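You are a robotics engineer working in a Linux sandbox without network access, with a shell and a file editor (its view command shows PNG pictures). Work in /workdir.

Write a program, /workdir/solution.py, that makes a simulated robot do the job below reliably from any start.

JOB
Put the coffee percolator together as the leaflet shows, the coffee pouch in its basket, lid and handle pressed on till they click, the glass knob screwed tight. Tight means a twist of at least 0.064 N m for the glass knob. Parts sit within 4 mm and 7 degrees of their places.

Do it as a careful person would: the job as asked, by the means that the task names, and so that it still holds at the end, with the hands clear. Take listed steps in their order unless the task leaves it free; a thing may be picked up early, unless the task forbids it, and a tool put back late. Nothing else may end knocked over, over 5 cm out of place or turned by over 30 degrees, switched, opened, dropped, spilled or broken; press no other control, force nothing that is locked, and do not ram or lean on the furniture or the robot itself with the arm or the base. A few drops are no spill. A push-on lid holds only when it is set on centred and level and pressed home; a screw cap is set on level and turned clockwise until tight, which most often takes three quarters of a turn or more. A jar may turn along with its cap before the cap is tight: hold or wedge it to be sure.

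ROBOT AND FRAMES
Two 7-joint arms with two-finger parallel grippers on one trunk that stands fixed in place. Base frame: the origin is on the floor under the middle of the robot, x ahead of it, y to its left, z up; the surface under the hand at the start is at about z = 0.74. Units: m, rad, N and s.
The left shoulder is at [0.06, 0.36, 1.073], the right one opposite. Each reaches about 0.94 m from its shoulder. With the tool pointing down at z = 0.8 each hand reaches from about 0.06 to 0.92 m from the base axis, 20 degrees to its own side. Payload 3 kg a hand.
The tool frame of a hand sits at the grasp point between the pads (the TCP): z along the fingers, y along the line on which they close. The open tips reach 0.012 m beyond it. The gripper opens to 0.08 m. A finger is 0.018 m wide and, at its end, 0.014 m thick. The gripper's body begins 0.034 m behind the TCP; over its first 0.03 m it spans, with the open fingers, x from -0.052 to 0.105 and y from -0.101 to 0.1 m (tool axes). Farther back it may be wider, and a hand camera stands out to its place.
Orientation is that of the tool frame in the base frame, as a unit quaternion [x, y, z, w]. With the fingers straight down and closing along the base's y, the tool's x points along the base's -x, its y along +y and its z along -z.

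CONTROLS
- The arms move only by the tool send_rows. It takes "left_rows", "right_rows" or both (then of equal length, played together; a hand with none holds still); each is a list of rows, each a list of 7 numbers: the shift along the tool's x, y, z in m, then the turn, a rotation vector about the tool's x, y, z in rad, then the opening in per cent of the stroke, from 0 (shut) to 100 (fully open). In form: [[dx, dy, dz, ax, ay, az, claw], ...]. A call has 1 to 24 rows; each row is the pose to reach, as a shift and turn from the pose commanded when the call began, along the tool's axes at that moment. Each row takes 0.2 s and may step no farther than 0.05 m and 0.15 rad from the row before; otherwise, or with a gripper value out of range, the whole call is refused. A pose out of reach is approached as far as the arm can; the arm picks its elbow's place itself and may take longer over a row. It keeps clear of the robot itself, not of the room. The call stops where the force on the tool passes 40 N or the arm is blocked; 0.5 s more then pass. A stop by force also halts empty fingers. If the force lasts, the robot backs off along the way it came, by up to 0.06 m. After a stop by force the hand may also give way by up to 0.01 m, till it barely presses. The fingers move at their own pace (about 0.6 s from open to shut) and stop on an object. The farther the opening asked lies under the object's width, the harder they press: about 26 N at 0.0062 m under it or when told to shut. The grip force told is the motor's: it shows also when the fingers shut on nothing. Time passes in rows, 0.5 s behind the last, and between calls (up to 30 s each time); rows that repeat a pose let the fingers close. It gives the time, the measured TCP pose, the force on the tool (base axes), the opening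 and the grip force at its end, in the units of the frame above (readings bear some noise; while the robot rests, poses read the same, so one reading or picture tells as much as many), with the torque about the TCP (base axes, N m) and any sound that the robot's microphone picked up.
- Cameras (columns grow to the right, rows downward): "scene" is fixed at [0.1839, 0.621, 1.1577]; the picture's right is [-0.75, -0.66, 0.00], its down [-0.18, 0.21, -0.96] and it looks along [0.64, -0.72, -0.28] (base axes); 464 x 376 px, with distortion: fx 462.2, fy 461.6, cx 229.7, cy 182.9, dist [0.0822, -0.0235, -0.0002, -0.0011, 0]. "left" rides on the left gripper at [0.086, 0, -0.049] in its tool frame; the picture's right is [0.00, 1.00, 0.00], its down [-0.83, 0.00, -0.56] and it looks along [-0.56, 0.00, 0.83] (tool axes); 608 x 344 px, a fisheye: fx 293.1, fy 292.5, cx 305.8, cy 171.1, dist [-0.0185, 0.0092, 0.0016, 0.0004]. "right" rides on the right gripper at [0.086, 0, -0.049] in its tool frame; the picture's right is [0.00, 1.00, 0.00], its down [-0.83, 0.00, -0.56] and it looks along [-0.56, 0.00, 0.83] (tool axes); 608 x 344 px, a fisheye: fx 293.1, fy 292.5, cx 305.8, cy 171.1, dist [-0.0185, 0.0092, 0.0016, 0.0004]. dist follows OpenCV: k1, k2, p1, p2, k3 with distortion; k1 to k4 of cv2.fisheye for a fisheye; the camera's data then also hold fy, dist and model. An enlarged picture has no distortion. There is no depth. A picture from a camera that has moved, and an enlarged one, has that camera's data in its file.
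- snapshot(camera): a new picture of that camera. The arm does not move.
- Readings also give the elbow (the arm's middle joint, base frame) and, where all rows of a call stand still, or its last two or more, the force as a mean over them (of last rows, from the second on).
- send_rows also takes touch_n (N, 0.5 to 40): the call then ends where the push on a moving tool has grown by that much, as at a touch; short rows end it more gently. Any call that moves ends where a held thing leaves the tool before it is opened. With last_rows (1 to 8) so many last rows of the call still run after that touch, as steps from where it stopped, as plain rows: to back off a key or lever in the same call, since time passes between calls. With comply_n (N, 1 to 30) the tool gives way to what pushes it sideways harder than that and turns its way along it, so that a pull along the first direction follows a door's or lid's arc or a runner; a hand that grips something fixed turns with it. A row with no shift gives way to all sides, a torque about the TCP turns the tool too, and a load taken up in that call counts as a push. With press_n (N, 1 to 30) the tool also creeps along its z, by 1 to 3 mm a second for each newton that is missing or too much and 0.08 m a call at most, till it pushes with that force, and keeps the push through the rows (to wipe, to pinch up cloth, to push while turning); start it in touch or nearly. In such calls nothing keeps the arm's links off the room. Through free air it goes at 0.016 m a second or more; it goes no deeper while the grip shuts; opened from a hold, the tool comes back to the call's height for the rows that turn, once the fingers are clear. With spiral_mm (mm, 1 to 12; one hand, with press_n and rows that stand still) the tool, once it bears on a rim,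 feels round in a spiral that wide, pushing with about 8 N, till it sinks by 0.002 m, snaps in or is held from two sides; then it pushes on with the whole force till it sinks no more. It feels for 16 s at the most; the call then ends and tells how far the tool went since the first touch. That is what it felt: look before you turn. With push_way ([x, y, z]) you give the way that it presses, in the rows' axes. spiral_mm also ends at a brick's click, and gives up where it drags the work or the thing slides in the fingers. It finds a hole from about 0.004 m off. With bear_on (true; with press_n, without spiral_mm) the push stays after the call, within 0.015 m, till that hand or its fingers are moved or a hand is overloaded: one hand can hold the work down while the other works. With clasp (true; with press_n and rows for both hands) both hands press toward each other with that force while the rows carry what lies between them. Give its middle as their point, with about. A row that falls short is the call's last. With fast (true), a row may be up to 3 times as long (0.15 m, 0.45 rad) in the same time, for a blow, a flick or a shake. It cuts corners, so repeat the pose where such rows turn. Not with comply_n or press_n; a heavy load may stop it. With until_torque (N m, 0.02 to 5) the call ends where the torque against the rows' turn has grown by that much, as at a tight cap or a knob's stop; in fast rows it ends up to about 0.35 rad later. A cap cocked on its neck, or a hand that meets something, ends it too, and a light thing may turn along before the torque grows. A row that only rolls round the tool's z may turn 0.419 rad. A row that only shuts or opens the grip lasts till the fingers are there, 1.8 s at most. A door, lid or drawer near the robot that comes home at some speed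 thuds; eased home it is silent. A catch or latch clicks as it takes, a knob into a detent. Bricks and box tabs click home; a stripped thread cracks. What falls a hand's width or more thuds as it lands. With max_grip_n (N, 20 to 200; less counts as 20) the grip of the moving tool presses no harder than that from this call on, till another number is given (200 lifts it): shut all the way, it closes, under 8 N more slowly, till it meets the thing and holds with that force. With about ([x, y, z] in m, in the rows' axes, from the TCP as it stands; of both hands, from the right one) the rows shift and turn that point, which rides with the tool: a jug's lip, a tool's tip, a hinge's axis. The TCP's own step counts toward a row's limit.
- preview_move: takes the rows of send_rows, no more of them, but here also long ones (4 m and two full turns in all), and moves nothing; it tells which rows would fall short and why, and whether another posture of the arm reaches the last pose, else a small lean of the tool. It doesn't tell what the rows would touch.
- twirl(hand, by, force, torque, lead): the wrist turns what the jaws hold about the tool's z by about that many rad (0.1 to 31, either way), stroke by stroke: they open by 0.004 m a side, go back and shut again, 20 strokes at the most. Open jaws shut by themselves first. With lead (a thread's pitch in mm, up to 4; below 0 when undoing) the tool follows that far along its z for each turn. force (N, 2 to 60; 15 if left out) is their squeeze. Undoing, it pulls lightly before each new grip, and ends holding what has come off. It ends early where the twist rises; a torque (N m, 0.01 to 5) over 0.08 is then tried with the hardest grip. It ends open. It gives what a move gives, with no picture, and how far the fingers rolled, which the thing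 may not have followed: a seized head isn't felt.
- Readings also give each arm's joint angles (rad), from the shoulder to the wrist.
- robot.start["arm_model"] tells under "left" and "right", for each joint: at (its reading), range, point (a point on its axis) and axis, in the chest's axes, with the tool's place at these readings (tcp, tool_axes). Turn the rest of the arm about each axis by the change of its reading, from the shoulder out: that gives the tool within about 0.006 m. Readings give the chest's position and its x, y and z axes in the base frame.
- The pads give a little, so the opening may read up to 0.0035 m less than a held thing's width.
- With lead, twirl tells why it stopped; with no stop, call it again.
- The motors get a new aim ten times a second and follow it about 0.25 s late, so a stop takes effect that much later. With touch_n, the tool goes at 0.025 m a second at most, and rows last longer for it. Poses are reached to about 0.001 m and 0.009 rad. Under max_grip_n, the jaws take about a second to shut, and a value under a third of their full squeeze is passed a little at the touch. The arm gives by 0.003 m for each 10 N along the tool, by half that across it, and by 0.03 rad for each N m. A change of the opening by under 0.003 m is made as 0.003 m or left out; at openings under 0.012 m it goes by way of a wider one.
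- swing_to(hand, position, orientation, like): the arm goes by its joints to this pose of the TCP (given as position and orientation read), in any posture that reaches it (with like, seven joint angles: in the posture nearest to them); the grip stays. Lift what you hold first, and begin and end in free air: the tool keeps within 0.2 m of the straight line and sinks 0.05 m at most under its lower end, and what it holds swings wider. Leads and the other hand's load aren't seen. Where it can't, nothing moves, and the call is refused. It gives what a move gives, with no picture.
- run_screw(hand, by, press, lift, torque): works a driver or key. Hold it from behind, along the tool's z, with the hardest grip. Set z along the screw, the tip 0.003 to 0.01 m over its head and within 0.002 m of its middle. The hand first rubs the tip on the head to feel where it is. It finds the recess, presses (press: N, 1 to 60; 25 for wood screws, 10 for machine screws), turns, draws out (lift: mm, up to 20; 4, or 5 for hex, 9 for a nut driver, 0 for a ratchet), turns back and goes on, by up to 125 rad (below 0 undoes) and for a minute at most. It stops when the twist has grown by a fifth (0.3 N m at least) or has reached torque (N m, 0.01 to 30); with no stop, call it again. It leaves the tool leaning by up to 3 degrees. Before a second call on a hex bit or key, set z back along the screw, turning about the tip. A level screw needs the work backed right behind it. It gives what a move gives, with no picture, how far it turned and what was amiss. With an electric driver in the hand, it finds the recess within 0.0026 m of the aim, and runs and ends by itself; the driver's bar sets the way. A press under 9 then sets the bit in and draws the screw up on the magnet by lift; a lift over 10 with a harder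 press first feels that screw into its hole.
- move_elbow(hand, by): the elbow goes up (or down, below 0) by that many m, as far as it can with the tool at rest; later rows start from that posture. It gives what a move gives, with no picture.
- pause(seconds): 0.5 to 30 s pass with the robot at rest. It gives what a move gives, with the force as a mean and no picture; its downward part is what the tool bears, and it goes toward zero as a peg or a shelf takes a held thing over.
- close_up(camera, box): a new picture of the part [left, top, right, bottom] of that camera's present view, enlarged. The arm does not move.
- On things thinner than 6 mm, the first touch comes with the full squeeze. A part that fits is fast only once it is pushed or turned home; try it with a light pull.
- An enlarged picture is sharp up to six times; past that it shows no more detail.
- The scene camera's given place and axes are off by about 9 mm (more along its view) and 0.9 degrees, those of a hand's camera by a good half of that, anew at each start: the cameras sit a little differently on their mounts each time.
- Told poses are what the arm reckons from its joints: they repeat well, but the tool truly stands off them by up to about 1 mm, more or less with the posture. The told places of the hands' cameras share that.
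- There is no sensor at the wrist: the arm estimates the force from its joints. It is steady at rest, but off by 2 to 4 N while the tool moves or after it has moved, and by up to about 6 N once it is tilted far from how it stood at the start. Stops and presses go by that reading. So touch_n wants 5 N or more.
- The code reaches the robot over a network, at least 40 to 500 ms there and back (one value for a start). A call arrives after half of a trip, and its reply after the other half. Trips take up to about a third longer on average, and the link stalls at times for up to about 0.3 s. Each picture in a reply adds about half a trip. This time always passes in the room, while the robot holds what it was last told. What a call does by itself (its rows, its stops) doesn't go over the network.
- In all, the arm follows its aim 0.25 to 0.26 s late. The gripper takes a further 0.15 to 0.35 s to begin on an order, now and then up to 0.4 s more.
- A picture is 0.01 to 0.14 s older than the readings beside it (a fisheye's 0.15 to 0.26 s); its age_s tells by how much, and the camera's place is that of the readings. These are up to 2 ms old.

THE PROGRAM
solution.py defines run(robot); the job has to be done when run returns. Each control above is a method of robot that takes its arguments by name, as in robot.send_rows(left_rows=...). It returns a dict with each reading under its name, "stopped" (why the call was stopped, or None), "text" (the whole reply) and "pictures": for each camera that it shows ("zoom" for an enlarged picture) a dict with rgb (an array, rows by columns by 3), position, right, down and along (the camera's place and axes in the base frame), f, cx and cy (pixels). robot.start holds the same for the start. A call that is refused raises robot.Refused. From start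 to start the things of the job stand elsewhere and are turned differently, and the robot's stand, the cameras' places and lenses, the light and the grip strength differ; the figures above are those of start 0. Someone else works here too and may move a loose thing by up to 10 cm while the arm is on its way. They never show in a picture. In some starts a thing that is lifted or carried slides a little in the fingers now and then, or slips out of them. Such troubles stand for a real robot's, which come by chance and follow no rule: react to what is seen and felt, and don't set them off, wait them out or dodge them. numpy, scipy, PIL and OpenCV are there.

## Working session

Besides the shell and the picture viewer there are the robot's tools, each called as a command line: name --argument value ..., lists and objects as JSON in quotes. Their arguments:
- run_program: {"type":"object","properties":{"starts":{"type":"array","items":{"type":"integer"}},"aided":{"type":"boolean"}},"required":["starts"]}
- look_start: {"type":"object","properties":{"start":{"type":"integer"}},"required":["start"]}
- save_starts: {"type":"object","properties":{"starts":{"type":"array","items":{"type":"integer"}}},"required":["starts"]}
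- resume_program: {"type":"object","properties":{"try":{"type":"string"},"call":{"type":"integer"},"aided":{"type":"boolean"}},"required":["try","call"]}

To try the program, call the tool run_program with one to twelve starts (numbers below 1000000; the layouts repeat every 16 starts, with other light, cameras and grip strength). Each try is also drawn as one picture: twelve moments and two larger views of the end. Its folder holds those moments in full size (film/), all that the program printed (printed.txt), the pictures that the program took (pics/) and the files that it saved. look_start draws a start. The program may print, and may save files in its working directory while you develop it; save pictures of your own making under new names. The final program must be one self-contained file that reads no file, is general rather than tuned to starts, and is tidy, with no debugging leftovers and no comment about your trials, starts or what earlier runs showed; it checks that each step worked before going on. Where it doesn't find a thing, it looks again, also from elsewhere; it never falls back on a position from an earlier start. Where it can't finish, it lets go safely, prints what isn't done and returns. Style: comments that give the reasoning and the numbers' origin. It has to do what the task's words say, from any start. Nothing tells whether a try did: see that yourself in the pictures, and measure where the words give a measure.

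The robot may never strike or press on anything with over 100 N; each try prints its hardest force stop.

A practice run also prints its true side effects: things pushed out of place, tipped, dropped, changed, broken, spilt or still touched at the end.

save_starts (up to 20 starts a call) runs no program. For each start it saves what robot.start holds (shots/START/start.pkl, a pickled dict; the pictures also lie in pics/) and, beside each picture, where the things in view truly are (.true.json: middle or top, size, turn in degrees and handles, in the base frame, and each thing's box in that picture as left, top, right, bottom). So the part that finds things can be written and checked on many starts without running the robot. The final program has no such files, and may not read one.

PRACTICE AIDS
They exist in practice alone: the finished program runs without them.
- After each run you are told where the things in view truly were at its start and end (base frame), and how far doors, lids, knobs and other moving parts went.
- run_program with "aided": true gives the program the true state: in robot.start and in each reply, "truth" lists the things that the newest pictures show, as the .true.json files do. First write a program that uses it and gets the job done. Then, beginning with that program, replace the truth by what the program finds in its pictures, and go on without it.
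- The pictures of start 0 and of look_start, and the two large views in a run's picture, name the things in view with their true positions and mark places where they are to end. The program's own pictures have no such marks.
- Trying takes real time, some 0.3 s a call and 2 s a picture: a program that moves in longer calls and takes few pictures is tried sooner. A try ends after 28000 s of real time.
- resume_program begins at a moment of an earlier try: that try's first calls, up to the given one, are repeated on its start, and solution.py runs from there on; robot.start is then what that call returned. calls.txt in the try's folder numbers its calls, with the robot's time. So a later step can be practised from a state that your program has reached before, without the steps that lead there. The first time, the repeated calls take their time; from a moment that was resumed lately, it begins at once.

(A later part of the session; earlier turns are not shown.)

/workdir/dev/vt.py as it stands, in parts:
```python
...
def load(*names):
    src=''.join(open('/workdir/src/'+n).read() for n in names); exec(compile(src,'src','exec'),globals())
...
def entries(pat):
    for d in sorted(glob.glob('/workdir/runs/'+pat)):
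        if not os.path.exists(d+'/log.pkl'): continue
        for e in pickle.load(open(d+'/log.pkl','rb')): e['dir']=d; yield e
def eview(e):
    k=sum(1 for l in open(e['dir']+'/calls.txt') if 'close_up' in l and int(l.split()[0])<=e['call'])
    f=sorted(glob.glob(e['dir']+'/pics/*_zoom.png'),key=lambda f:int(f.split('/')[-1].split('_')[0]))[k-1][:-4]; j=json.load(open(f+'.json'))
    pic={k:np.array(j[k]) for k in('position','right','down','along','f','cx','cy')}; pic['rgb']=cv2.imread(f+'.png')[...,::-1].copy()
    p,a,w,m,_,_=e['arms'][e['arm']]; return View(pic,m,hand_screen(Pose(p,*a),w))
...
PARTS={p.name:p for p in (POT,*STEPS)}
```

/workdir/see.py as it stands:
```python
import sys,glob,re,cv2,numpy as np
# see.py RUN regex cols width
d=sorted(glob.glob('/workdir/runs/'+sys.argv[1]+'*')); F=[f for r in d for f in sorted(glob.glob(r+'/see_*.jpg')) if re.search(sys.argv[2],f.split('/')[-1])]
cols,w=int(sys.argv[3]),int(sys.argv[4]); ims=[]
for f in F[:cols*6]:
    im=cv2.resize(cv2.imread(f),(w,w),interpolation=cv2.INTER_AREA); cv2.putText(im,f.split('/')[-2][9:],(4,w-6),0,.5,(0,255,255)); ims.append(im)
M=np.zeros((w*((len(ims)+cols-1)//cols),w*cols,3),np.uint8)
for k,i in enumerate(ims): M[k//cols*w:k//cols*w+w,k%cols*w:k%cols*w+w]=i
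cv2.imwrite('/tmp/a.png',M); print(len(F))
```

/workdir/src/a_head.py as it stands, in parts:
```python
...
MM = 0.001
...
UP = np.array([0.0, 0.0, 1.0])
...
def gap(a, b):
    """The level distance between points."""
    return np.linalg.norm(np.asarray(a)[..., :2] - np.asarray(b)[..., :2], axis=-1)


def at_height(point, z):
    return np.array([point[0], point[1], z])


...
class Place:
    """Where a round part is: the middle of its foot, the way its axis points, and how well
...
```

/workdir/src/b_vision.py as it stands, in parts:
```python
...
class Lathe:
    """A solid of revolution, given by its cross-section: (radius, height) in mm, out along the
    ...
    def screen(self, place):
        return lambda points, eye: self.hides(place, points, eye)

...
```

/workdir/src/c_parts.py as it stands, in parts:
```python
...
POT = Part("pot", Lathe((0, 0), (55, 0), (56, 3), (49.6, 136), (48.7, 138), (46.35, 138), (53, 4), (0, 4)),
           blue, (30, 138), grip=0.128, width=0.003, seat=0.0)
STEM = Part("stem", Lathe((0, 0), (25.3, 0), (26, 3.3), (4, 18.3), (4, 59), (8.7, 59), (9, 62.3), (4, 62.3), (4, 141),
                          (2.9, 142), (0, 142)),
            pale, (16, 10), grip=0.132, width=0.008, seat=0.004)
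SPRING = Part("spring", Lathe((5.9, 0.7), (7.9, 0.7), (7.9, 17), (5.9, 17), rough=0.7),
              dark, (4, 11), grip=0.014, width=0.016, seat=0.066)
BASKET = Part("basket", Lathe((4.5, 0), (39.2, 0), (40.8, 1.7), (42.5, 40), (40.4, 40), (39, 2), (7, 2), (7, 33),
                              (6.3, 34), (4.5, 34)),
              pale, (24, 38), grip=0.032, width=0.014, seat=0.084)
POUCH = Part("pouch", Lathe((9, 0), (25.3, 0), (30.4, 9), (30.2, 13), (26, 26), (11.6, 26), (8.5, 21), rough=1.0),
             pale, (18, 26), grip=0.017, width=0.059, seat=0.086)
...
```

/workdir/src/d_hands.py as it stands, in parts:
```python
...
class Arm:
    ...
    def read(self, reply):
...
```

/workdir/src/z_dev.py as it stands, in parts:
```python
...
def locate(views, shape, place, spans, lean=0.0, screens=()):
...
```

View /workdir/runs/019_start6/film/11_518s.png

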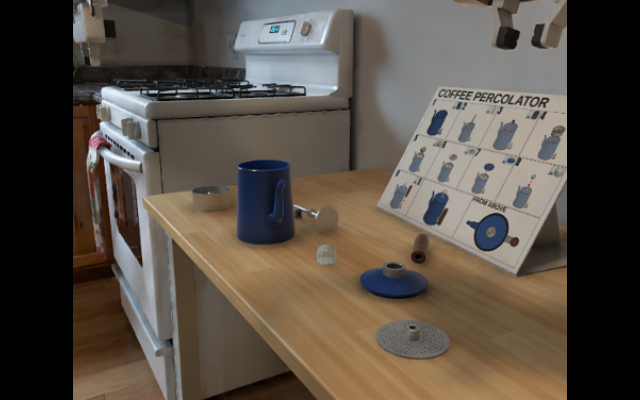

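run_program --starts '[100,101,102,103,104,105,106,107,108,109,110,111]' --aided true

```text
start 100: the program ran to its end; ended at 338 s after 129 calls; force stops 0; side effects: none; picture: runs/020_start100/film.png
truly, at the start (base frame, m): percolator pot middle [0.781, -0.215, 0.809], turned -10.0 degrees; pump stem middle [0.863, 0.062, 0.811], turned -56.0 degrees; basket spring middle [0.59, -0.131, 0.749], turned -64.0 degrees; coffee basket middle [0.747, 0.126, 0.76], turned 137.0 degrees; coffee pouch middle [0.663, -0.021, 0.753], turned -105.0 degrees; spreader plate middle [0.595, -0.246, 0.748], turned 136.0 degrees; percolator lid middle [0.742, -0.4, 0.756], turned -24.0 degrees; glass knob middle [0.746, -0.534, 0.756], turned -154.0 degrees; wooden handle middle [0.616, -0.552, 0.753], turned -5.0 degrees
truly, at the end (base frame, m): percolator pot middle [0.781, -0.215, 0.809], turned -10.0 degrees; pump stem middle [0.863, 0.061, 0.811], turned -56.0 degrees; basket spring middle [0.591, -0.131, 0.749], turned -62.0 degrees; coffee basket middle [0.821, 0.166, 0.76], turned 140.0 degrees; coffee pouch middle [0.663, -0.021, 0.753], turned -105.0 degrees; spreader plate middle [0.595, -0.245, 0.748], turned 136.0 degrees; percolator lid middle [0.742, -0.4, 0.756], turned -24.0 degrees; glass knob middle [0.746, -0.534, 0.756], turned -153.0 degrees; wooden handle middle [0.616, -0.549, 0.753], turned 81.0 degrees
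truly, parts that move: red gift box left inner wall turns from 90 (shut) to 0 (open) degrees: -0 at the start, -0 to -0 on the way, -0 at the end; red gift box left outer wall turns from 90 (shut) to 0 (open) degrees: -0 at the start, -0 to -0 on the way, -0 at the end; red gift box left back ear turns from 90 (shut) to 0 (open) degrees: 0 at the start, 0 to 0 on the way, 0 at the end; red gift box left lid wing turns from 90 (shut) to 0 (open) degrees: 0 at the start, 0 to 0 on the way, 0 at the end; red gift box left front ear turns from 90 (shut) to 0 (open) degrees: -0 at the start, -0 to -0 on the way, -0 at the end; red gift box left wall top turns from 90 (shut) to 0 (open) degrees: -0 at the start, -0 to -0 on the way, -0 at the end

start 101: the program ran to its end; ended at 287 s after 115 calls; force stops 0; side effects: none; picture: runs/020_start101/film.png
truly, at the start (base frame, m): percolator pot middle [0.789, -0.115, 0.809], turned -93.0 degrees; pump stem middle [0.63, -0.112, 0.811], turned -76.0 degrees; basket spring middle [0.8, 0.018, 0.749], turned 2.0 degrees; coffee basket middle [0.681, 0.313, 0.76], turned -149.0 degrees; coffee pouch middle [0.751, 0.169, 0.753], turned -146.0 degrees; spreader plate middle [0.671, -0.335, 0.748], turned 2.0 degrees; percolator lid middle [0.797, -0.354, 0.756], turned -89.0 degrees; glass knob middle [0.69, -0.471, 0.756], turned 88.0 degrees; wooden handle middle [0.634, -0.219, 0.753], turned -49.0 degrees
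truly, at the end (base frame, m): percolator pot middle [0.789, -0.115, 0.809], turned -93.0 degrees; pump stem middle [0.63, -0.113, 0.811], turned -76.0 degrees; basket spring middle [0.801, 0.017, 0.749], turned 3.0 degrees; coffee basket middle [0.685, 0.333, 0.76], turned -169.0 degrees; coffee pouch middle [0.751, 0.169, 0.753], turned -150.0 degrees; spreader plate middle [0.671, -0.335, 0.748], turned -3.0 degrees; percolator lid middle [0.798, -0.355, 0.756], turned -89.0 degrees; glass knob middle [0.69, -0.47, 0.756], turned 88.0 degrees; wooden handle middle [0.634, -0.221, 0.753], turned 20.0 degrees; burner grate middle [0.735, 0.728, 0.965], turned 0.0 degrees
truly, parts that move: red gift box left inner wall turns from 90 (shut) to 0 (open) degrees: -0 at the start, -0 to -0 on the way, -0 at the end; red gift box left wall top turns from 90 (shut) to 0 (open) degrees: -0 at the start, -0 to -0 on the way, -0 at the end; red gift box left outer wall turns from 90 (shut) to 0 (open) degrees: -0 at the start, -0 to -0 on the way, -0 at the end; red gift box left back ear turns from 90 (shut) to 0 (open) degrees: 0 at the start, 0 to 0 on the way, 0 at the end; red gift box left front ear turns from 90 (shut) to 0 (open) degrees: -0 at the start, -0 to -0 on the way, -0 at the end; red gift box left lid wing turns from 90 (shut) to 0 (open) degrees: 0 at the start, 0 to 0 on the way, 0 at the end

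start 102: the program ran to its end; ended at 310 s after 118 calls; force stops 0; side effects: none; picture: runs/020_start102/film.png
truly, at the start (base frame, m): percolator pot middle [0.671, 0.03, 0.809], turned 85.0 degrees; pump stem middle [0.792, -0.066, 0.811], turned -2.0 degrees; basket spring middle [0.775, 0.097, 0.749], turned 19.0 degrees; coffee basket middle [0.646, 0.275, 0.76], turned 10.0 degrees; coffee pouch middle [0.762, 0.289, 0.753], turned 131.0 degrees; spreader plate middle [0.669, -0.404, 0.748], turned -159.0 degrees; percolator lid middle [0.743, -0.27, 0.756], turned -96.0 degrees; glass knob middle [0.699, -0.148, 0.756], turned -117.0 degrees; wooden handle middle [0.863, -0.189, 0.753], turned -135.0 degrees
truly, at the end (base frame, m): percolator pot middle [0.671, 0.03, 0.809], turned 85.0 degrees; pump stem middle [0.791, -0.065, 0.811], turned -2.0 degrees; basket spring middle [0.775, 0.096, 0.749], turned 19.0 degrees; coffee basket middle [0.647, 0.275, 0.76], turned 12.0 degrees; coffee pouch middle [0.763, 0.289, 0.753], turned 130.0 degrees; spreader plate middle [0.669, -0.403, 0.748], turned -162.0 degrees; percolator lid middle [0.743, -0.27, 0.756], turned -98.0 degrees; glass knob middle [0.699, -0.148, 0.756], turned -117.0 degrees; wooden handle middle [0.855, -0.184, 0.753], turned 126.0 degrees
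truly, parts that move: red gift box left inner wall turns from 90 (shut) to 0 (open) degrees: -0 at the start, -0 to -0 on the way, -0 at the end; red gift box left wall top turns from 90 (shut) to 0 (open) degrees: -0 at the start, -0 to -0 on the way, -0 at the end; red gift box left outer wall turns from 90 (shut) to 0 (open) degrees: -0 at the start, -0 to -0 on the way, -0 at the end; red gift box left front ear turns from 90 (shut) to 0 (open) degrees: -0 at the start, -0 to -0 on the way, -0 at the end; red gift box left back ear turns from 90 (shut) to 0 (open) degrees: 0 at the start, 0 to 0 on the way, 0 at the end

start 103: the program ran to its end; ended at 329 s after 122 calls; force stops 0; side effects: none; picture: runs/020_start103/film.png
truly, at the start (base frame, m): percolator pot middle [0.782, -0.105, 0.809], turned -79.0 degrees; pump stem middle [0.856, 0.126, 0.811], turned -125.0 degrees; basket spring middle [0.722, 0.105, 0.749], turned 158.0 degrees; coffee basket middle [0.704, 0.195, 0.76], turned -118.0 degrees; coffee pouch middle [0.602, 0.075, 0.753], turned 88.0 degrees; spreader plate middle [0.781, -0.289, 0.748], turned -136.0 degrees; percolator lid middle [0.735, -0.471, 0.756], turned -158.0 degrees; glass knob middle [0.627, -0.324, 0.756], turned 131.0 degrees; wooden handle middle [0.624, -0.14, 0.753], turned -53.0 degrees
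truly, at the end (base frame, m): percolator pot middle [0.782, -0.105, 0.809], turned -79.0 degrees; pump stem middle [0.855, 0.125, 0.811], turned -125.0 degrees; basket spring middle [0.723, 0.105, 0.749], turned 137.0 degrees; coffee basket middle [0.704, 0.194, 0.76], turned -118.0 degrees; coffee pouch middle [0.603, 0.077, 0.753], turned 87.0 degrees; spreader plate middle [0.781, -0.289, 0.748], turned -136.0 degrees; percolator lid middle [0.734, -0.47, 0.756], turned -154.0 degrees; glass knob middle [0.627, -0.323, 0.756], turned 131.0 degrees; wooden handle middle [0.632, -0.133, 0.753], turned 47.0 degrees
truly, parts that move: red gift box left inner wall turns from 90 (shut) to 0 (open) degrees: -0 at the start, -0 to -0 on the way, -0 at the end; red gift box left outer wall turns from 90 (shut) to 0 (open) degrees: -0 at the start, -0 to -0 on the way, -0 at the end; red gift box left back ear turns from 90 (shut) to 0 (open) degrees: 0 at the start, 0 to 0 on the way, 0 at the end; red gift box left front ear turns from 90 (shut) to 0 (open) degrees: -0 at the start, -0 to -0 on the way, -0 at the end; red gift box left lid wing turns from 90 (shut) to 0 (open) degrees: 0 at the start, 0 to 0 on the way, 0 at the end; red gift box left wall top turns from 90 (shut) to 0 (open) degrees: -0 at the start, -0 to -0 on the way, -0 at the end

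start 104: the program ran to its end; ended at 346 s after 129 calls; force stops 0; side effects: none; picture: runs/020_start104/film.png
truly, at the start (base frame, m): percolator pot middle [0.694, -0.003, 0.809], turned -66.0 degrees; pump stem middle [0.793, 0.163, 0.811], turned 123.0 degrees; basket spring middle [0.827, -0.158, 0.749], turned -172.0 degrees; coffee basket middle [0.679, 0.17, 0.76], turned -93.0 degrees; coffee pouch middle [0.841, 0.29, 0.753], turned -142.0 degrees; spreader plate middle [0.629, -0.295, 0.748], turned 71.0 degrees; percolator lid middle [0.796, -0.316, 0.756], turned -66.0 degrees; glass knob middle [0.574, -0.155, 0.756], turned -77.0 degrees; wooden handle middle [0.737, -0.502, 0.753], turned -33.0 degrees
truly, at the end (base frame, m): percolator pot middle [0.694, -0.003, 0.809], turned -66.0 degrees; pump stem middle [0.793, 0.162, 0.811], turned 123.0 degrees; basket spring middle [0.828, -0.159, 0.749], turned -172.0 degrees; coffee basket middle [0.68, 0.17, 0.76], turned -91.0 degrees; coffee pouch middle [0.842, 0.291, 0.753], turned -142.0 degrees; spreader plate middle [0.629, -0.296, 0.748], turned 72.0 degrees; percolator lid middle [0.796, -0.316, 0.756], turned -69.0 degrees; glass knob middle [0.575, -0.155, 0.756], turned -77.0 degrees; wooden handle middle [0.736, -0.505, 0.753], turned -118.0 degrees; burner grate middle [0.735, 0.728, 0.965], turned 0.0 degrees; burner cap middle [0.734, 0.728, 0.954], turned 0.0 degrees
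truly, parts that move: red gift box left inner wall turns from 90 (shut) to 0 (open) degrees: -0 at the start, -0 to -0 on the way, -0 at the end; red gift box left wall top turns from 90 (shut) to 0 (open) degrees: -0 at the start, -0 to -0 on the way, -0 at the end; red gift box left outer wall turns from 90 (shut) to 0 (open) degrees: -0 at the start, -0 to -0 on the way, -0 at the end; red gift box left back ear turns from 90 (shut) to 0 (open) degrees: 0 at the start, 0 to 0 on the way, 0 at the end; red gift box left front ear turns from 90 (shut) to 0 (open) degrees: -0 at the start, -0 to -0 on the way, -0 at the end; red gift box left lid wing turns from 90 (shut) to 0 (open) degrees: 0 at the start, 0 to 0 on the way, 0 at the end

start 105: the program ran to its end; ended at 358 s after 126 calls; force stops 0; side effects: none; picture: runs/020_start105/film.png
truly, at the start (base frame, m): percolator pot middle [0.788, 0.045, 0.809], turned -9.0 degrees; pump stem middle [0.828, -0.211, 0.811], turned -37.0 degrees; basket spring middle [0.792, 0.174, 0.749], turned -135.0 degrees; coffee basket middle [0.717, 0.289, 0.76], turned -127.0 degrees; coffee pouch middle [0.622, 0.029, 0.753], turned -172.0 degrees; spreader plate middle [0.617, -0.071, 0.748], turned -87.0 degrees; percolator lid middle [0.67, -0.409, 0.756], turned 93.0 degrees; glass knob middle [0.794, -0.382, 0.756], turned -103.0 degrees; wooden handle middle [0.697, -0.196, 0.753], turned 131.0 degrees
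truly, at the end (base frame, m): percolator pot middle [0.788, 0.045, 0.809], turned -9.0 degrees; pump stem middle [0.829, -0.211, 0.811], turned -37.0 degrees; basket spring middle [0.79, 0.174, 0.749], turned -158.0 degrees; coffee basket middle [0.717, 0.289, 0.76], turned -121.0 degrees; coffee pouch middle [0.622, 0.03, 0.753], turned -174.0 degrees; spreader plate middle [0.616, -0.072, 0.748], turned -87.0 degrees; percolator lid middle [0.669, -0.409, 0.756], turned 93.0 degrees; glass knob middle [0.795, -0.382, 0.756], turned -102.0 degrees; wooden handle middle [0.7, -0.192, 0.753], turned 46.0 degrees; burner grate middle [0.735, 0.728, 0.965], turned 0.0 degrees
truly, parts that move: red gift box left inner wall turns from 90 (shut) to 0 (open) degrees: -0 at the start, -0 to -0 on the way, -0 at the end; red gift box left wall top turns from 90 (shut) to 0 (open) degrees: -0 at the start, -0 to -0 on the way, -0 at the end; red gift box left outer wall turns from 90 (shut) to 0 (open) degrees: -0 at the start, -0 to -0 on the way, -0 at the end; red gift box left front ear turns from 90 (shut) to 0 (open) degrees: -0 at the start, -0 to -0 on the way, -0 at the end; red gift box left back ear turns from 90 (shut) to 0 (open) degrees: 0 at the start, 0 to 0 on the way, 0 at the end; red gift box left lid wing turns from 90 (shut) to 0 (open) degrees: 0 at the start, 0 to 0 on the way, 0 at the end

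start 106: the program ran to its end; ended at 323 s after 120 calls; force stops 0; side effects: none; picture: runs/020_start106/film.png
truly, at the start (base frame, m): percolator pot middle [0.77, -0.089, 0.809], turned -21.0 degrees; pump stem middle [0.667, 0.201, 0.811], turned 175.0 degrees; basket spring middle [0.796, 0.277, 0.749], turned -8.0 degrees; coffee basket middle [0.595, 0.006, 0.76], turned -7.0 degrees; coffee pouch middle [0.774, 0.165, 0.753], turned -74.0 degrees; spreader plate middle [0.601, -0.358, 0.748], turned 35.0 degrees; percolator lid middle [0.741, -0.312, 0.756], turned 13.0 degrees; glass knob middle [0.706, -0.439, 0.756], turned 26.0 degrees; wooden handle middle [0.843, -0.36, 0.753], turned -71.0 degrees
truly, at the end (base frame, m): percolator pot middle [0.77, -0.089, 0.809], turned -21.0 degrees; pump stem middle [0.71, 0.11, 0.755], turned -146.0 degrees; basket spring middle [0.796, 0.277, 0.749], turned -8.0 degrees; coffee basket middle [0.597, 0.006, 0.76], turned -19.0 degrees; coffee pouch middle [0.775, 0.165, 0.753], turned -75.0 degrees; spreader plate middle [0.602, -0.357, 0.748], turned 35.0 degrees; percolator lid middle [0.741, -0.312, 0.756], turned 13.0 degrees; glass knob middle [0.706, -0.439, 0.756], turned 22.0 degrees; wooden handle middle [0.847, -0.36, 0.753], turned 14.0 degrees
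truly, parts that move: red gift box left inner wall turns from 90 (shut) to 0 (open) degrees: -0 at the start, -0 to -0 on the way, -0 at the end; red gift box left wall top turns from 90 (shut) to 0 (open) degrees: -0 at the start, -0 to -0 on the way, -0 at the end; red gift box left outer wall turns from 90 (shut) to 0 (open) degrees: -0 at the start, -0 to -0 on the way, -0 at the end; red gift box left back ear turns from 90 (shut) to 0 (open) degrees: 0 at the start, 0 to 0 on the way, 0 at the end; red gift box left front ear turns from 90 (shut) to 0 (open) degrees: -0 at the start, -0 to -0 on the way, -0 at the end; red gift box left lid wing turns from 90 (shut) to 0 (open) degrees: 0 at the start, 0 to 0 on the way, 0 at the end

start 107: the program ran to its end; ended at 313 s after 122 calls; force stops 0; side effects: none; picture: runs/020_start107/film.png
truly, at the start (base frame, m): percolator pot middle [0.777, -0.155, 0.809], turned -9.0 degrees; pump stem middle [0.851, 0.008, 0.811], turned -28.0 degrees; basket spring middle [0.74, -0.023, 0.749], turned -3.0 degrees; coffee basket middle [0.695, 0.085, 0.76], turned -8.0 degrees; coffee pouch middle [0.706, 0.256, 0.753], turned 151.0 degrees; spreader plate middle [0.571, -0.196, 0.748], turned -48.0 degrees; percolator lid middle [0.733, -0.318, 0.756], turned -154.0 degrees; glass knob middle [0.861, -0.426, 0.756], turned 158.0 degrees; wooden handle middle [0.695, -0.451, 0.753], turned -102.0 degrees
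truly, at the end (base frame, m): percolator pot middle [0.777, -0.155, 0.809], turned -9.0 degrees; pump stem middle [0.85, 0.007, 0.811], turned -36.0 degrees; basket spring middle [0.741, -0.024, 0.749], turned 3.0 degrees; coffee basket middle [0.695, 0.085, 0.76], turned -8.0 degrees; coffee pouch middle [0.706, 0.255, 0.753], turned 150.0 degrees; spreader plate middle [0.571, -0.196, 0.748], turned -48.0 degrees; percolator lid middle [0.732, -0.318, 0.756], turned -153.0 degrees; glass knob middle [0.861, -0.425, 0.756], turned 157.0 degrees; wooden handle middle [0.691, -0.449, 0.753], turned 173.0 degrees; burner grate middle [0.735, 0.728, 0.965], turned 0.0 degrees
truly, parts that move: red gift box left lid wing turns from 90 (shut) to 0 (open) degrees: 0 at the start, 0 to 0 on the way, 0 at the end; red gift box left back ear turns from 90 (shut) to 0 (open) degrees: 0 at the start, 0 to 0 on the way, 0 at the end

start 108: the program ran to its end; ended at 302 s after 115 calls; force stops 0; side effects: none; picture: runs/020_start108/film.png
truly, at the start (base frame, m): percolator pot middle [0.688, -0.04, 0.809], turned -155.0 degrees; pump stem middle [0.595, 0.155, 0.811], turned -50.0 degrees; basket spring middle [0.626, 0.231, 0.749], turned 160.0 degrees; coffee basket middle [0.758, 0.133, 0.76], turned 94.0 degrees; coffee pouch middle [0.635, 0.335, 0.753], turned -78.0 degrees; spreader plate middle [0.609, -0.261, 0.748], turned -60.0 degrees; percolator lid middle [0.742, -0.259, 0.756], turned 8.0 degrees; glass knob middle [0.828, -0.348, 0.756], turned -91.0 degrees; wooden handle middle [0.571, -0.377, 0.753], turned -91.0 degrees
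truly, at the end (base frame, m): percolator pot middle [0.688, -0.04, 0.809], turned -155.0 degrees; pump stem middle [0.595, 0.155, 0.811], turned -46.0 degrees; basket spring middle [0.627, 0.232, 0.749], turned 160.0 degrees; coffee basket middle [0.709, 0.172, 0.76], turned 95.0 degrees; coffee pouch middle [0.635, 0.335, 0.753], turned -78.0 degrees; spreader plate middle [0.609, -0.26, 0.748], turned -58.0 degrees; percolator lid middle [0.742, -0.258, 0.756], turned 8.0 degrees; glass knob middle [0.829, -0.346, 0.756], turned -95.0 degrees; wooden handle middle [0.575, -0.377, 0.753], turned -6.0 degrees
truly, parts that move: red gift box left inner wall turns from 90 (shut) to 0 (open) degrees: -0 at the start, -0 to -0 on the way, -0 at the end; red gift box left wall top turns from 90 (shut) to 0 (open) degrees: -0 at the start, -0 to -0 on the way, -0 at the end

start 109: the program ran to its end; ended at 324 s after 120 calls; force stops 0; side effects: none; picture: runs/020_start109/film.png
truly, at the start (base frame, m): percolator pot middle [0.741, -0.049, 0.809], turned 119.0 degrees; pump stem middle [0.751, 0.122, 0.811], turned 140.0 degrees; basket spring middle [0.629, 0.168, 0.749], turned -16.0 degrees; coffee basket middle [0.687, 0.298, 0.76], turned -138.0 degrees; coffee pouch middle [0.872, 0.16, 0.753], turned -165.0 degrees; spreader plate middle [0.642, -0.35, 0.748], turned 174.0 degrees; percolator lid middle [0.797, -0.258, 0.756], turned 176.0 degrees; glass knob middle [0.582, -0.098, 0.756], turned -134.0 degrees; wooden handle middle [0.752, -0.383, 0.753], turned -6.0 degrees
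truly, at the end (base frame, m): percolator pot middle [0.685, -0.109, 0.809], turned 116.0 degrees; pump stem middle [0.751, 0.123, 0.811], turned 140.0 degrees; basket spring middle [0.628, 0.167, 0.749], turned -27.0 degrees; coffee basket middle [0.687, 0.3, 0.76], turned -138.0 degrees; coffee pouch middle [0.873, 0.16, 0.753], turned -170.0 degrees; spreader plate middle [0.626, -0.366, 0.748], turned 156.0 degrees; percolator lid middle [0.796, -0.256, 0.756], turned 176.0 degrees; glass knob middle [0.581, -0.097, 0.756], turned -134.0 degrees; wooden handle middle [0.752, -0.378, 0.753], turned 79.0 degrees; burner grate middle [0.735, 0.728, 0.965], turned 0.0 degrees; burner cap middle [0.734, 0.728, 0.954], turned 0.0 degrees
truly, parts that move: red gift box left inner wall turns from 90 (shut) to 0 (open) degrees: -0 at the start, -0 to -0 on the way, -0 at the end; red gift box left wall top turns from 90 (shut) to 0 (open) degrees: -0 at the start, -0 to -0 on the way, -0 at the end; red gift box left outer wall turns from 90 (shut) to 0 (open) degrees: -0 at the start, -0 to -0 on the way, -0 at the end; red gift box left back ear turns from 90 (shut) to 0 (open) degrees: 0 at the start, 0 to 0 on the way, 0 at the end

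start 110: the program ran to its end; ended at 327 s after 121 calls; force stops 0; side effects: none; picture: runs/020_start110/film.png
truly, at the start (base frame, m): percolator pot middle [0.765, -0.029, 0.809], turned -72.0 degrees; pump stem middle [0.606, -0.149, 0.811], turned -22.0 degrees; basket spring middle [0.845, 0.28, 0.749], turned 140.0 degrees; coffee basket middle [0.67, 0.211, 0.76], turned -153.0 degrees; coffee pouch middle [0.808, 0.178, 0.753], turned -161.0 degrees; spreader plate middle [0.707, -0.311, 0.748], turned 41.0 degrees; percolator lid middle [0.837, -0.339, 0.756], turned -90.0 degrees; glass knob middle [0.697, -0.46, 0.756], turned 6.0 degrees; wooden handle middle [0.796, -0.426, 0.753], turned -36.0 degrees
truly, at the end (base frame, m): percolator pot middle [0.765, -0.029, 0.809], turned -72.0 degrees; pump stem middle [0.607, -0.149, 0.811], turned -22.0 degrees; basket spring middle [0.746, 0.309, 0.749], turned 162.0 degrees; coffee basket middle [0.67, 0.211, 0.76], turned -153.0 degrees; coffee pouch middle [0.808, 0.177, 0.753], turned -161.0 degrees; spreader plate middle [0.622, -0.258, 0.748], turned 36.0 degrees; percolator lid middle [0.838, -0.339, 0.756], turned -90.0 degrees; glass knob middle [0.697, -0.46, 0.756], turned 6.0 degrees; wooden handle middle [0.799, -0.423, 0.753], turned 50.0 degrees
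truly, parts that move: red gift box left inner wall turns from 90 (shut) to 0 (open) degrees: -0 at the start, -0 to -0 on the way, -0 at the end; red gift box left outer wall turns from 90 (shut) to 0 (open) degrees: -0 at the start, -0 to -0 on the way, -0 at the end; red gift box left back ear turns from 90 (shut) to 0 (open) degrees: 0 at the start, 0 to 0 on the way, 0 at the end; red gift box left front ear turns from 90 (shut) to 0 (open) degrees: -0 at the start, -0 to -0 on the way, -0 at the end; red gift box left lid wing turns from 90 (shut) to 0 (open) degrees: 0 at the start, 0 to 0 on the way, 0 at the end; red gift box left wall top turns from 90 (shut) to 0 (open) degrees: -0 at the start, -0 to -0 on the way, -0 at the end

start 111: the program ran to its end; ended at 276 s after 110 calls; force stops 0; side effects: none; picture: runs/020_start111/film.png
truly, at the start (base frame, m): percolator pot middle [0.658, -0.363, 0.809], turned 75.0 degrees; pump stem middle [0.792, 0.07, 0.811], turned -55.0 degrees; basket spring middle [0.719, -0.024, 0.749], turned 48.0 degrees; coffee basket middle [0.597, 0.127, 0.76], turned -150.0 degrees; coffee pouch middle [0.648, 0.255, 0.753], turned 82.0 degrees; spreader plate middle [0.823, -0.296, 0.748], turned -110.0 degrees; percolator lid middle [0.83, -0.447, 0.756], turned -37.0 degrees; glass knob middle [0.737, -0.117, 0.756], turned -11.0 degrees; wooden handle middle [0.855, -0.029, 0.753], turned -143.0 degrees
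truly, at the end (base frame, m): percolator pot middle [0.658, -0.363, 0.809], turned 75.0 degrees; pump stem middle [0.792, 0.07, 0.811], turned -55.0 degrees; basket spring middle [0.72, -0.024, 0.749], turned 47.0 degrees; coffee basket middle [0.597, 0.128, 0.76], turned -150.0 degrees; coffee pouch middle [0.647, 0.255, 0.753], turned 82.0 degrees; spreader plate middle [0.895, -0.322, 0.748], turned -106.0 degrees; percolator lid middle [0.83, -0.447, 0.756], turned -37.0 degrees; glass knob middle [0.737, -0.117, 0.756], turned -11.0 degrees; wooden handle middle [0.855, -0.029, 0.753], turned -143.0 degrees
truly, parts that move: red gift box left inner wall turns from 90 (shut) to 0 (open) degrees: -0 at the start, -0 to -0 on the way, -0 at the end; red gift box left wall top turns from 90 (shut) to 0 (open) degrees: -0 at the start, -0 to -0 on the way, -0 at the end; red gift box left back ear turns from 90 (shut) to 0 (open) degrees: 0 at the start, 0 to 0 on the way, 0 at the end
```

```bash
cd /workdir && python3 - <<'EOF'
import glob,re
for d in sorted(glob.glob('runs/020_*')):
    for l in open(d+'/dev.txt'):
        m=re.search(r'\[([^\]]*)\] tilt (-?\d+) w',l)
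        if m and ' held ' in l:
            v=[float(x) for x in m.group(1).split()]
            if max(map(abs,v))<2.2 and (int(m.group(2))<2 or 'handle' in l): continue
        elif ' down tilt_hand' in l: continue
        print(d[-3:],l.strip()[:150])
EOF
```

```text
100 basket MOVED 0.084
101 basket MISHAP the basket is not in the fingers lift hand moved [ 0.001 -0.     0.134]
101 now [0.004 0.02  0.   ] tilt 0 [0.74, 0.78]
101 handle held tilt_hand 0 [-2.4 -5.7  0.5] tilt 89 w 0.0246
102 plate MISHAP the plate is not in the fingers lift hand moved [0.    0.    0.035]
102 now [0.    0.001 0.   ] tilt 0 [0.74, 0.756]
102 handle held tilt_hand 18 [ 3.4  4.1 -0.5] tilt 89 w 0.0246
103 handle held tilt_hand 0 [ 0.2  5.2 -0.4] tilt 90 w 0.0243
106 stem MISHAP the stem is not in the fingers carry hand moved [ 0.    -0.     0.169]
106 now [ 0.043 -0.091 -0.056] tilt 99 [0.708, 0.802]
107 stem MISHAP the stem is not in the fingers lift hand moved [-0.001  0.     0.065]
107 now [-0.001 -0.001  0.   ] tilt 0 [0.74, 0.882]
108 stem MISHAP the stem is not in the fingers down hand moved [0.    0.    0.075]
108 now [0. 0. 0.] tilt 0 [0.74, 0.882]
108 basket MISHAP the basket is not in the fingers carry hand moved [-0.027  0.022  0.17 ]
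108 now [-0.049  0.039  0.   ] tilt 0 [0.74, 0.78]
108 plate held tilt_hand 0 [-0.5  0.9  6.4] tilt 0 w 0.0139
109 plate MISHAP the plate is not in the fingers carry hand moved [-0.    -0.001  0.17 ]
109 now [-0.016 -0.016  0.   ] tilt 0 [0.74, 0.756]
110 spring MISHAP the spring is not in the fingers carry hand moved [-0.1    0.049  0.169]
110 now [-0.099  0.029  0.001] tilt 0 [0.74, 0.758]
110 plate MOVED 0.1
111 plate MOVED 0.077
111 plate MISHAP no grasp down hand moved [ 0.176 -0.551  0.079]
111 now [0. 0. 0.] tilt 0 [0.74, 0.756]
111 handle MISHAP no grasp down hand moved [0.001 0.    0.06 ]
111 now [ 0.118  0.088 -0.032] tilt 89 [0.739, 0.766]
```

```bash
cd /workdir
cat > /tmp/t20.py <<'EOF'
exec(open('/workdir/dev/vt.py').read())
E=[e for e in entries('019*')]
for e in E:
    if e['name']=='pin' and e['found'][2]>.66:
        v=eview(e); out=[]
        for h,c in ((29,1),(30,1),(30,1.5),(31,1.2)):
            P=Lathe((0,0),(4,0),(4,h-c),(4-c,h),(0,h))
            r=locate([v],P,Place(e['found'][0],UP),(8*MM,8*MM,4*MM))
            out.append('%d: m%.2f z%.4f r%.1f'%(h,r.match,r.foot[2],gap(r.foot,e['pot'])/MM))
        print(e['dir'][-6:],e['call'],*out)
print()
for e in E:
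    if e['who']=='is_seated' and e['name'] in('stem','spring','pouch','basket'):
        v=eview(e); part={'stem':SPRING,'spring':SPRING,'pouch':POUCH,'basket':POUCH}[e['name']]
        pot=at_height(e['pot'],e['place'][0][2]-PARTS[e['name']].seat)
        inner=[POT,STEM]+([BASKET] if part is POUCH else [])
        scr=[o.shape.screen(Place(pot+o.seat*UP,UP)) for o in inner]
        seat=Place(pot+(part.seat+(MM if part is POUCH else 0))*UP,UP)
        r=locate([v],part.shape,seat,(5*MM,5*MM,0),0,scr)
        r2=locate([v],part.shape,seat,(0,0,0),0,scr)
        print(e['dir'][-6:],e['name'],'->',part.name,'m%.2f'%r.match,np.round((r.foot-seat.foot)/MM,1),'fixed m%.2f'%r2.match, e['truth']['centre'],e['pot'])
EOF
python3 /tmp/t20.py; python3 see.py 019 "is_seated_(spring|stem|pouch)" 5 300
python3 - <<'EOF'
import pickle
s=pickle.load(open('/workdir/shots/0/start.pkl','rb'))
for j in s['arm_model']['right']['joints'] if 'joints' in s['arm_model']['right'] else s['arm_model']['right'].items(): print(j)
EOF
```

```text
start1 364 29: m0.86 z0.7749 r91.4 30: m0.86 z0.7716 r88.4 30: m0.87 z0.7732 r89.9 31: m0.77 z0.7722 r90.3
start1 382 29: m0.67 z0.7748 r88.1 30: m0.68 z0.7710 r84.7 30: m0.66 z0.7727 r86.2 31: m0.68 z0.7677 r81.7
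start1 444 29: m0.86 z0.7747 r91.3 30: m0.85 z0.7715 r88.7 30: m0.85 z0.7732 r90.1 31: m0.78 z0.7703 r88.1
start1 461 29: m0.67 z0.7744 r92.9 30: m0.67 z0.7708 r90.0 30: m0.67 z0.7725 r91.3 31: m0.68 z0.7671 r87.0
start1 516 29: m0.69 z0.7748 r90.6 30: m0.69 z0.7710 r87.5 30: m0.70 z0.7727 r88.9 31: m0.68 z0.7676 r84.8
start1 596 29: m0.71 z0.7746 r90.5 30: m0.70 z0.7707 r87.7 30: m0.70 z0.7727 r89.1 31: m0.69 z0.7675 r85.4
start3 379 29: m0.86 z0.7745 r91.6 30: m0.87 z0.7715 r88.7 30: m0.86 z0.7730 r90.2 31: m0.82 z0.7712 r89.5
start4 423 29: m0.88 z0.7749 r91.1 30: m0.89 z0.7718 r88.2 30: m0.88 z0.7732 r89.5 31: m0.82 z0.7715 r88.9
start5 372 29: m0.85 z0.7751 r90.8 30: m0.85 z0.7718 r87.7 30: m0.86 z0.7734 r89.3 31: m0.78 z0.7715 r88.4
start5 442 29: m0.80 z0.7655 r81.0 30: m0.81 z0.7644 r81.0 30: m0.80 z0.7649 r80.9 31: m0.88 z0.7677 r85.6

start0 stem -> spring m0.54 [2. 3. 0.] fixed m0.28 [0.645, -0.001, 0.815] [0.6451 0.0011 0.74  ]
start0 spring -> spring m0.95 [ 0.1 -1.6 -0. ] fixed m0.79 [0.646, -0.001, 0.815] [0.645  0.0009 0.74  ]
start0 basket -> pouch m0.23 [ 2.7  3.6 -0. ] fixed m0.13 [0.645, -0.001, 0.844] [0.645  0.0009 0.74  ]
start0 pouch -> pouch m0.92 [ 0.6 -1.7  0. ] fixed m0.62 [0.646, -0.002, 0.84] [0.6449 0.0008 0.74  ]
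start1 stem -> spring m0.47 [ 2.  -3.6  0. ] fixed m0.29 [0.688, -0.015, 0.815] [ 0.6905 -0.0158  0.74  ]
start1 spring -> spring m0.93 [-1.3  0.2 -0. ] fixed m0.76 [0.688, -0.015, 0.815] [ 0.6894 -0.0141  0.74  ]
start1 basket -> pouch m0.24 [ 5.2 -1.3 -0. ] fixed m0.15 [0.688, -0.015, 0.844] [ 0.6892 -0.0146  0.74  ]
start1 pouch -> pouch m0.92 [-1.7 -1.4  0. ] fixed m0.56 [0.688, -0.017, 0.84] [ 0.6893 -0.0145  0.74  ]
start3 stem -> spring m0.50 [ 1.3 -3.4  0. ] fixed m0.44 [0.704, -0.029, 0.815] [ 0.7054 -0.0302  0.74  ]
start3 spring -> spring m0.94 [-0.9  1.9  0. ] fixed m0.76 [0.704, -0.028, 0.815] [ 0.7053 -0.0291  0.74  ]
start3 basket -> pouch m0.23 [ 6.5 -0.7  0. ] fixed m0.15 [0.705, -0.029, 0.844] [ 0.7053 -0.0292  0.74  ]
start3 pouch -> pouch m0.93 [-0.5  0.2  0. ] fixed m0.94 [0.704, -0.029, 0.84] [ 0.7053 -0.0291  0.74  ]
start4 stem -> spring m0.49 [2.5 3.8 0. ] fixed m0.33 [0.621, 0.078, 0.815] [0.6209 0.0794 0.74  ]
start4 spring -> spring m0.96 [ 1.1 -1.6 -0. ] fixed m0.78 [0.622, 0.078, 0.815] [0.6209 0.0793 0.74  ]
start4 basket -> pouch m0.25 [-3.8  6.   0. ] fixed m0.13 [0.621, 0.078, 0.844] [0.6211 0.0791 0.74  ]
start4 pouch -> pouch m0.90 [ 0.7 -0.8  0. ] fixed m0.86 [0.621, 0.078, 0.84] [0.6213 0.0794 0.74  ]
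start5 stem -> spring m0.50 [2.6 3.5 0. ] fixed m0.29 [0.616, 0.013, 0.815] [0.6164 0.0159 0.74  ]
start5 spring -> spring m0.96 [ 0.4 -1.3 -0. ] fixed m0.87 [0.616, 0.014, 0.815] [0.6165 0.0157 0.74  ]
start5 basket -> pouch m0.30 [-3.7  6.6 -0. ] fixed m0.19 [0.616, 0.014, 0.844] [0.6164 0.0159 0.74  ]
start5 pouch -> pouch m0.94 [-0.5  0.3  0. ] fixed m0.91 [0.615, 0.015, 0.84] [0.6163 0.0158 0.74  ]
15
('at', [0.06353, -0.13404, 0.08046, 2.33665, 0.01414, 0.93916, 0.13561])
('range', [[-2.86234, 2.86234], [-1.72788, 1.72788], [-2.86234, 2.86234], [0.10472, 3.03687], [-2.86234, 2.86234], [-0.57596, 3.12414], [-3.64774, 2.07694]])
('point', [[0.06, -0.36, 0.0], [0.06, -0.36, 0.0], [0.0179, -0.3627, 0.3132], [0.0988, -0.3509, 0.3242], [0.4539, -0.3014, 0.1638], [0.4539, -0.3014, 0.1638], [0.541, -0.2895, 0.0567]])
('axis', [[0.0, 0.0, 1.0], [-0.0636, 0.998, 0.0], [-0.1333, -0.0085, 0.991], [-0.1428, 0.9897, -0.0107], [0.7993, 0.109, -0.5909], [-0.1345, 0.9909, 0.0007], [-0.0006, 0.0007, -1.0]])
('slides', [False, False, False, False, False, False, False])
('tcp', [0.5409, -0.2894, -0.0433])
('tool_axes', [[-1.0, 0.0006, 0.0006], [0.0006, 1.0, 0.0007], [-0.0006, 0.0007, -1.0]])
```

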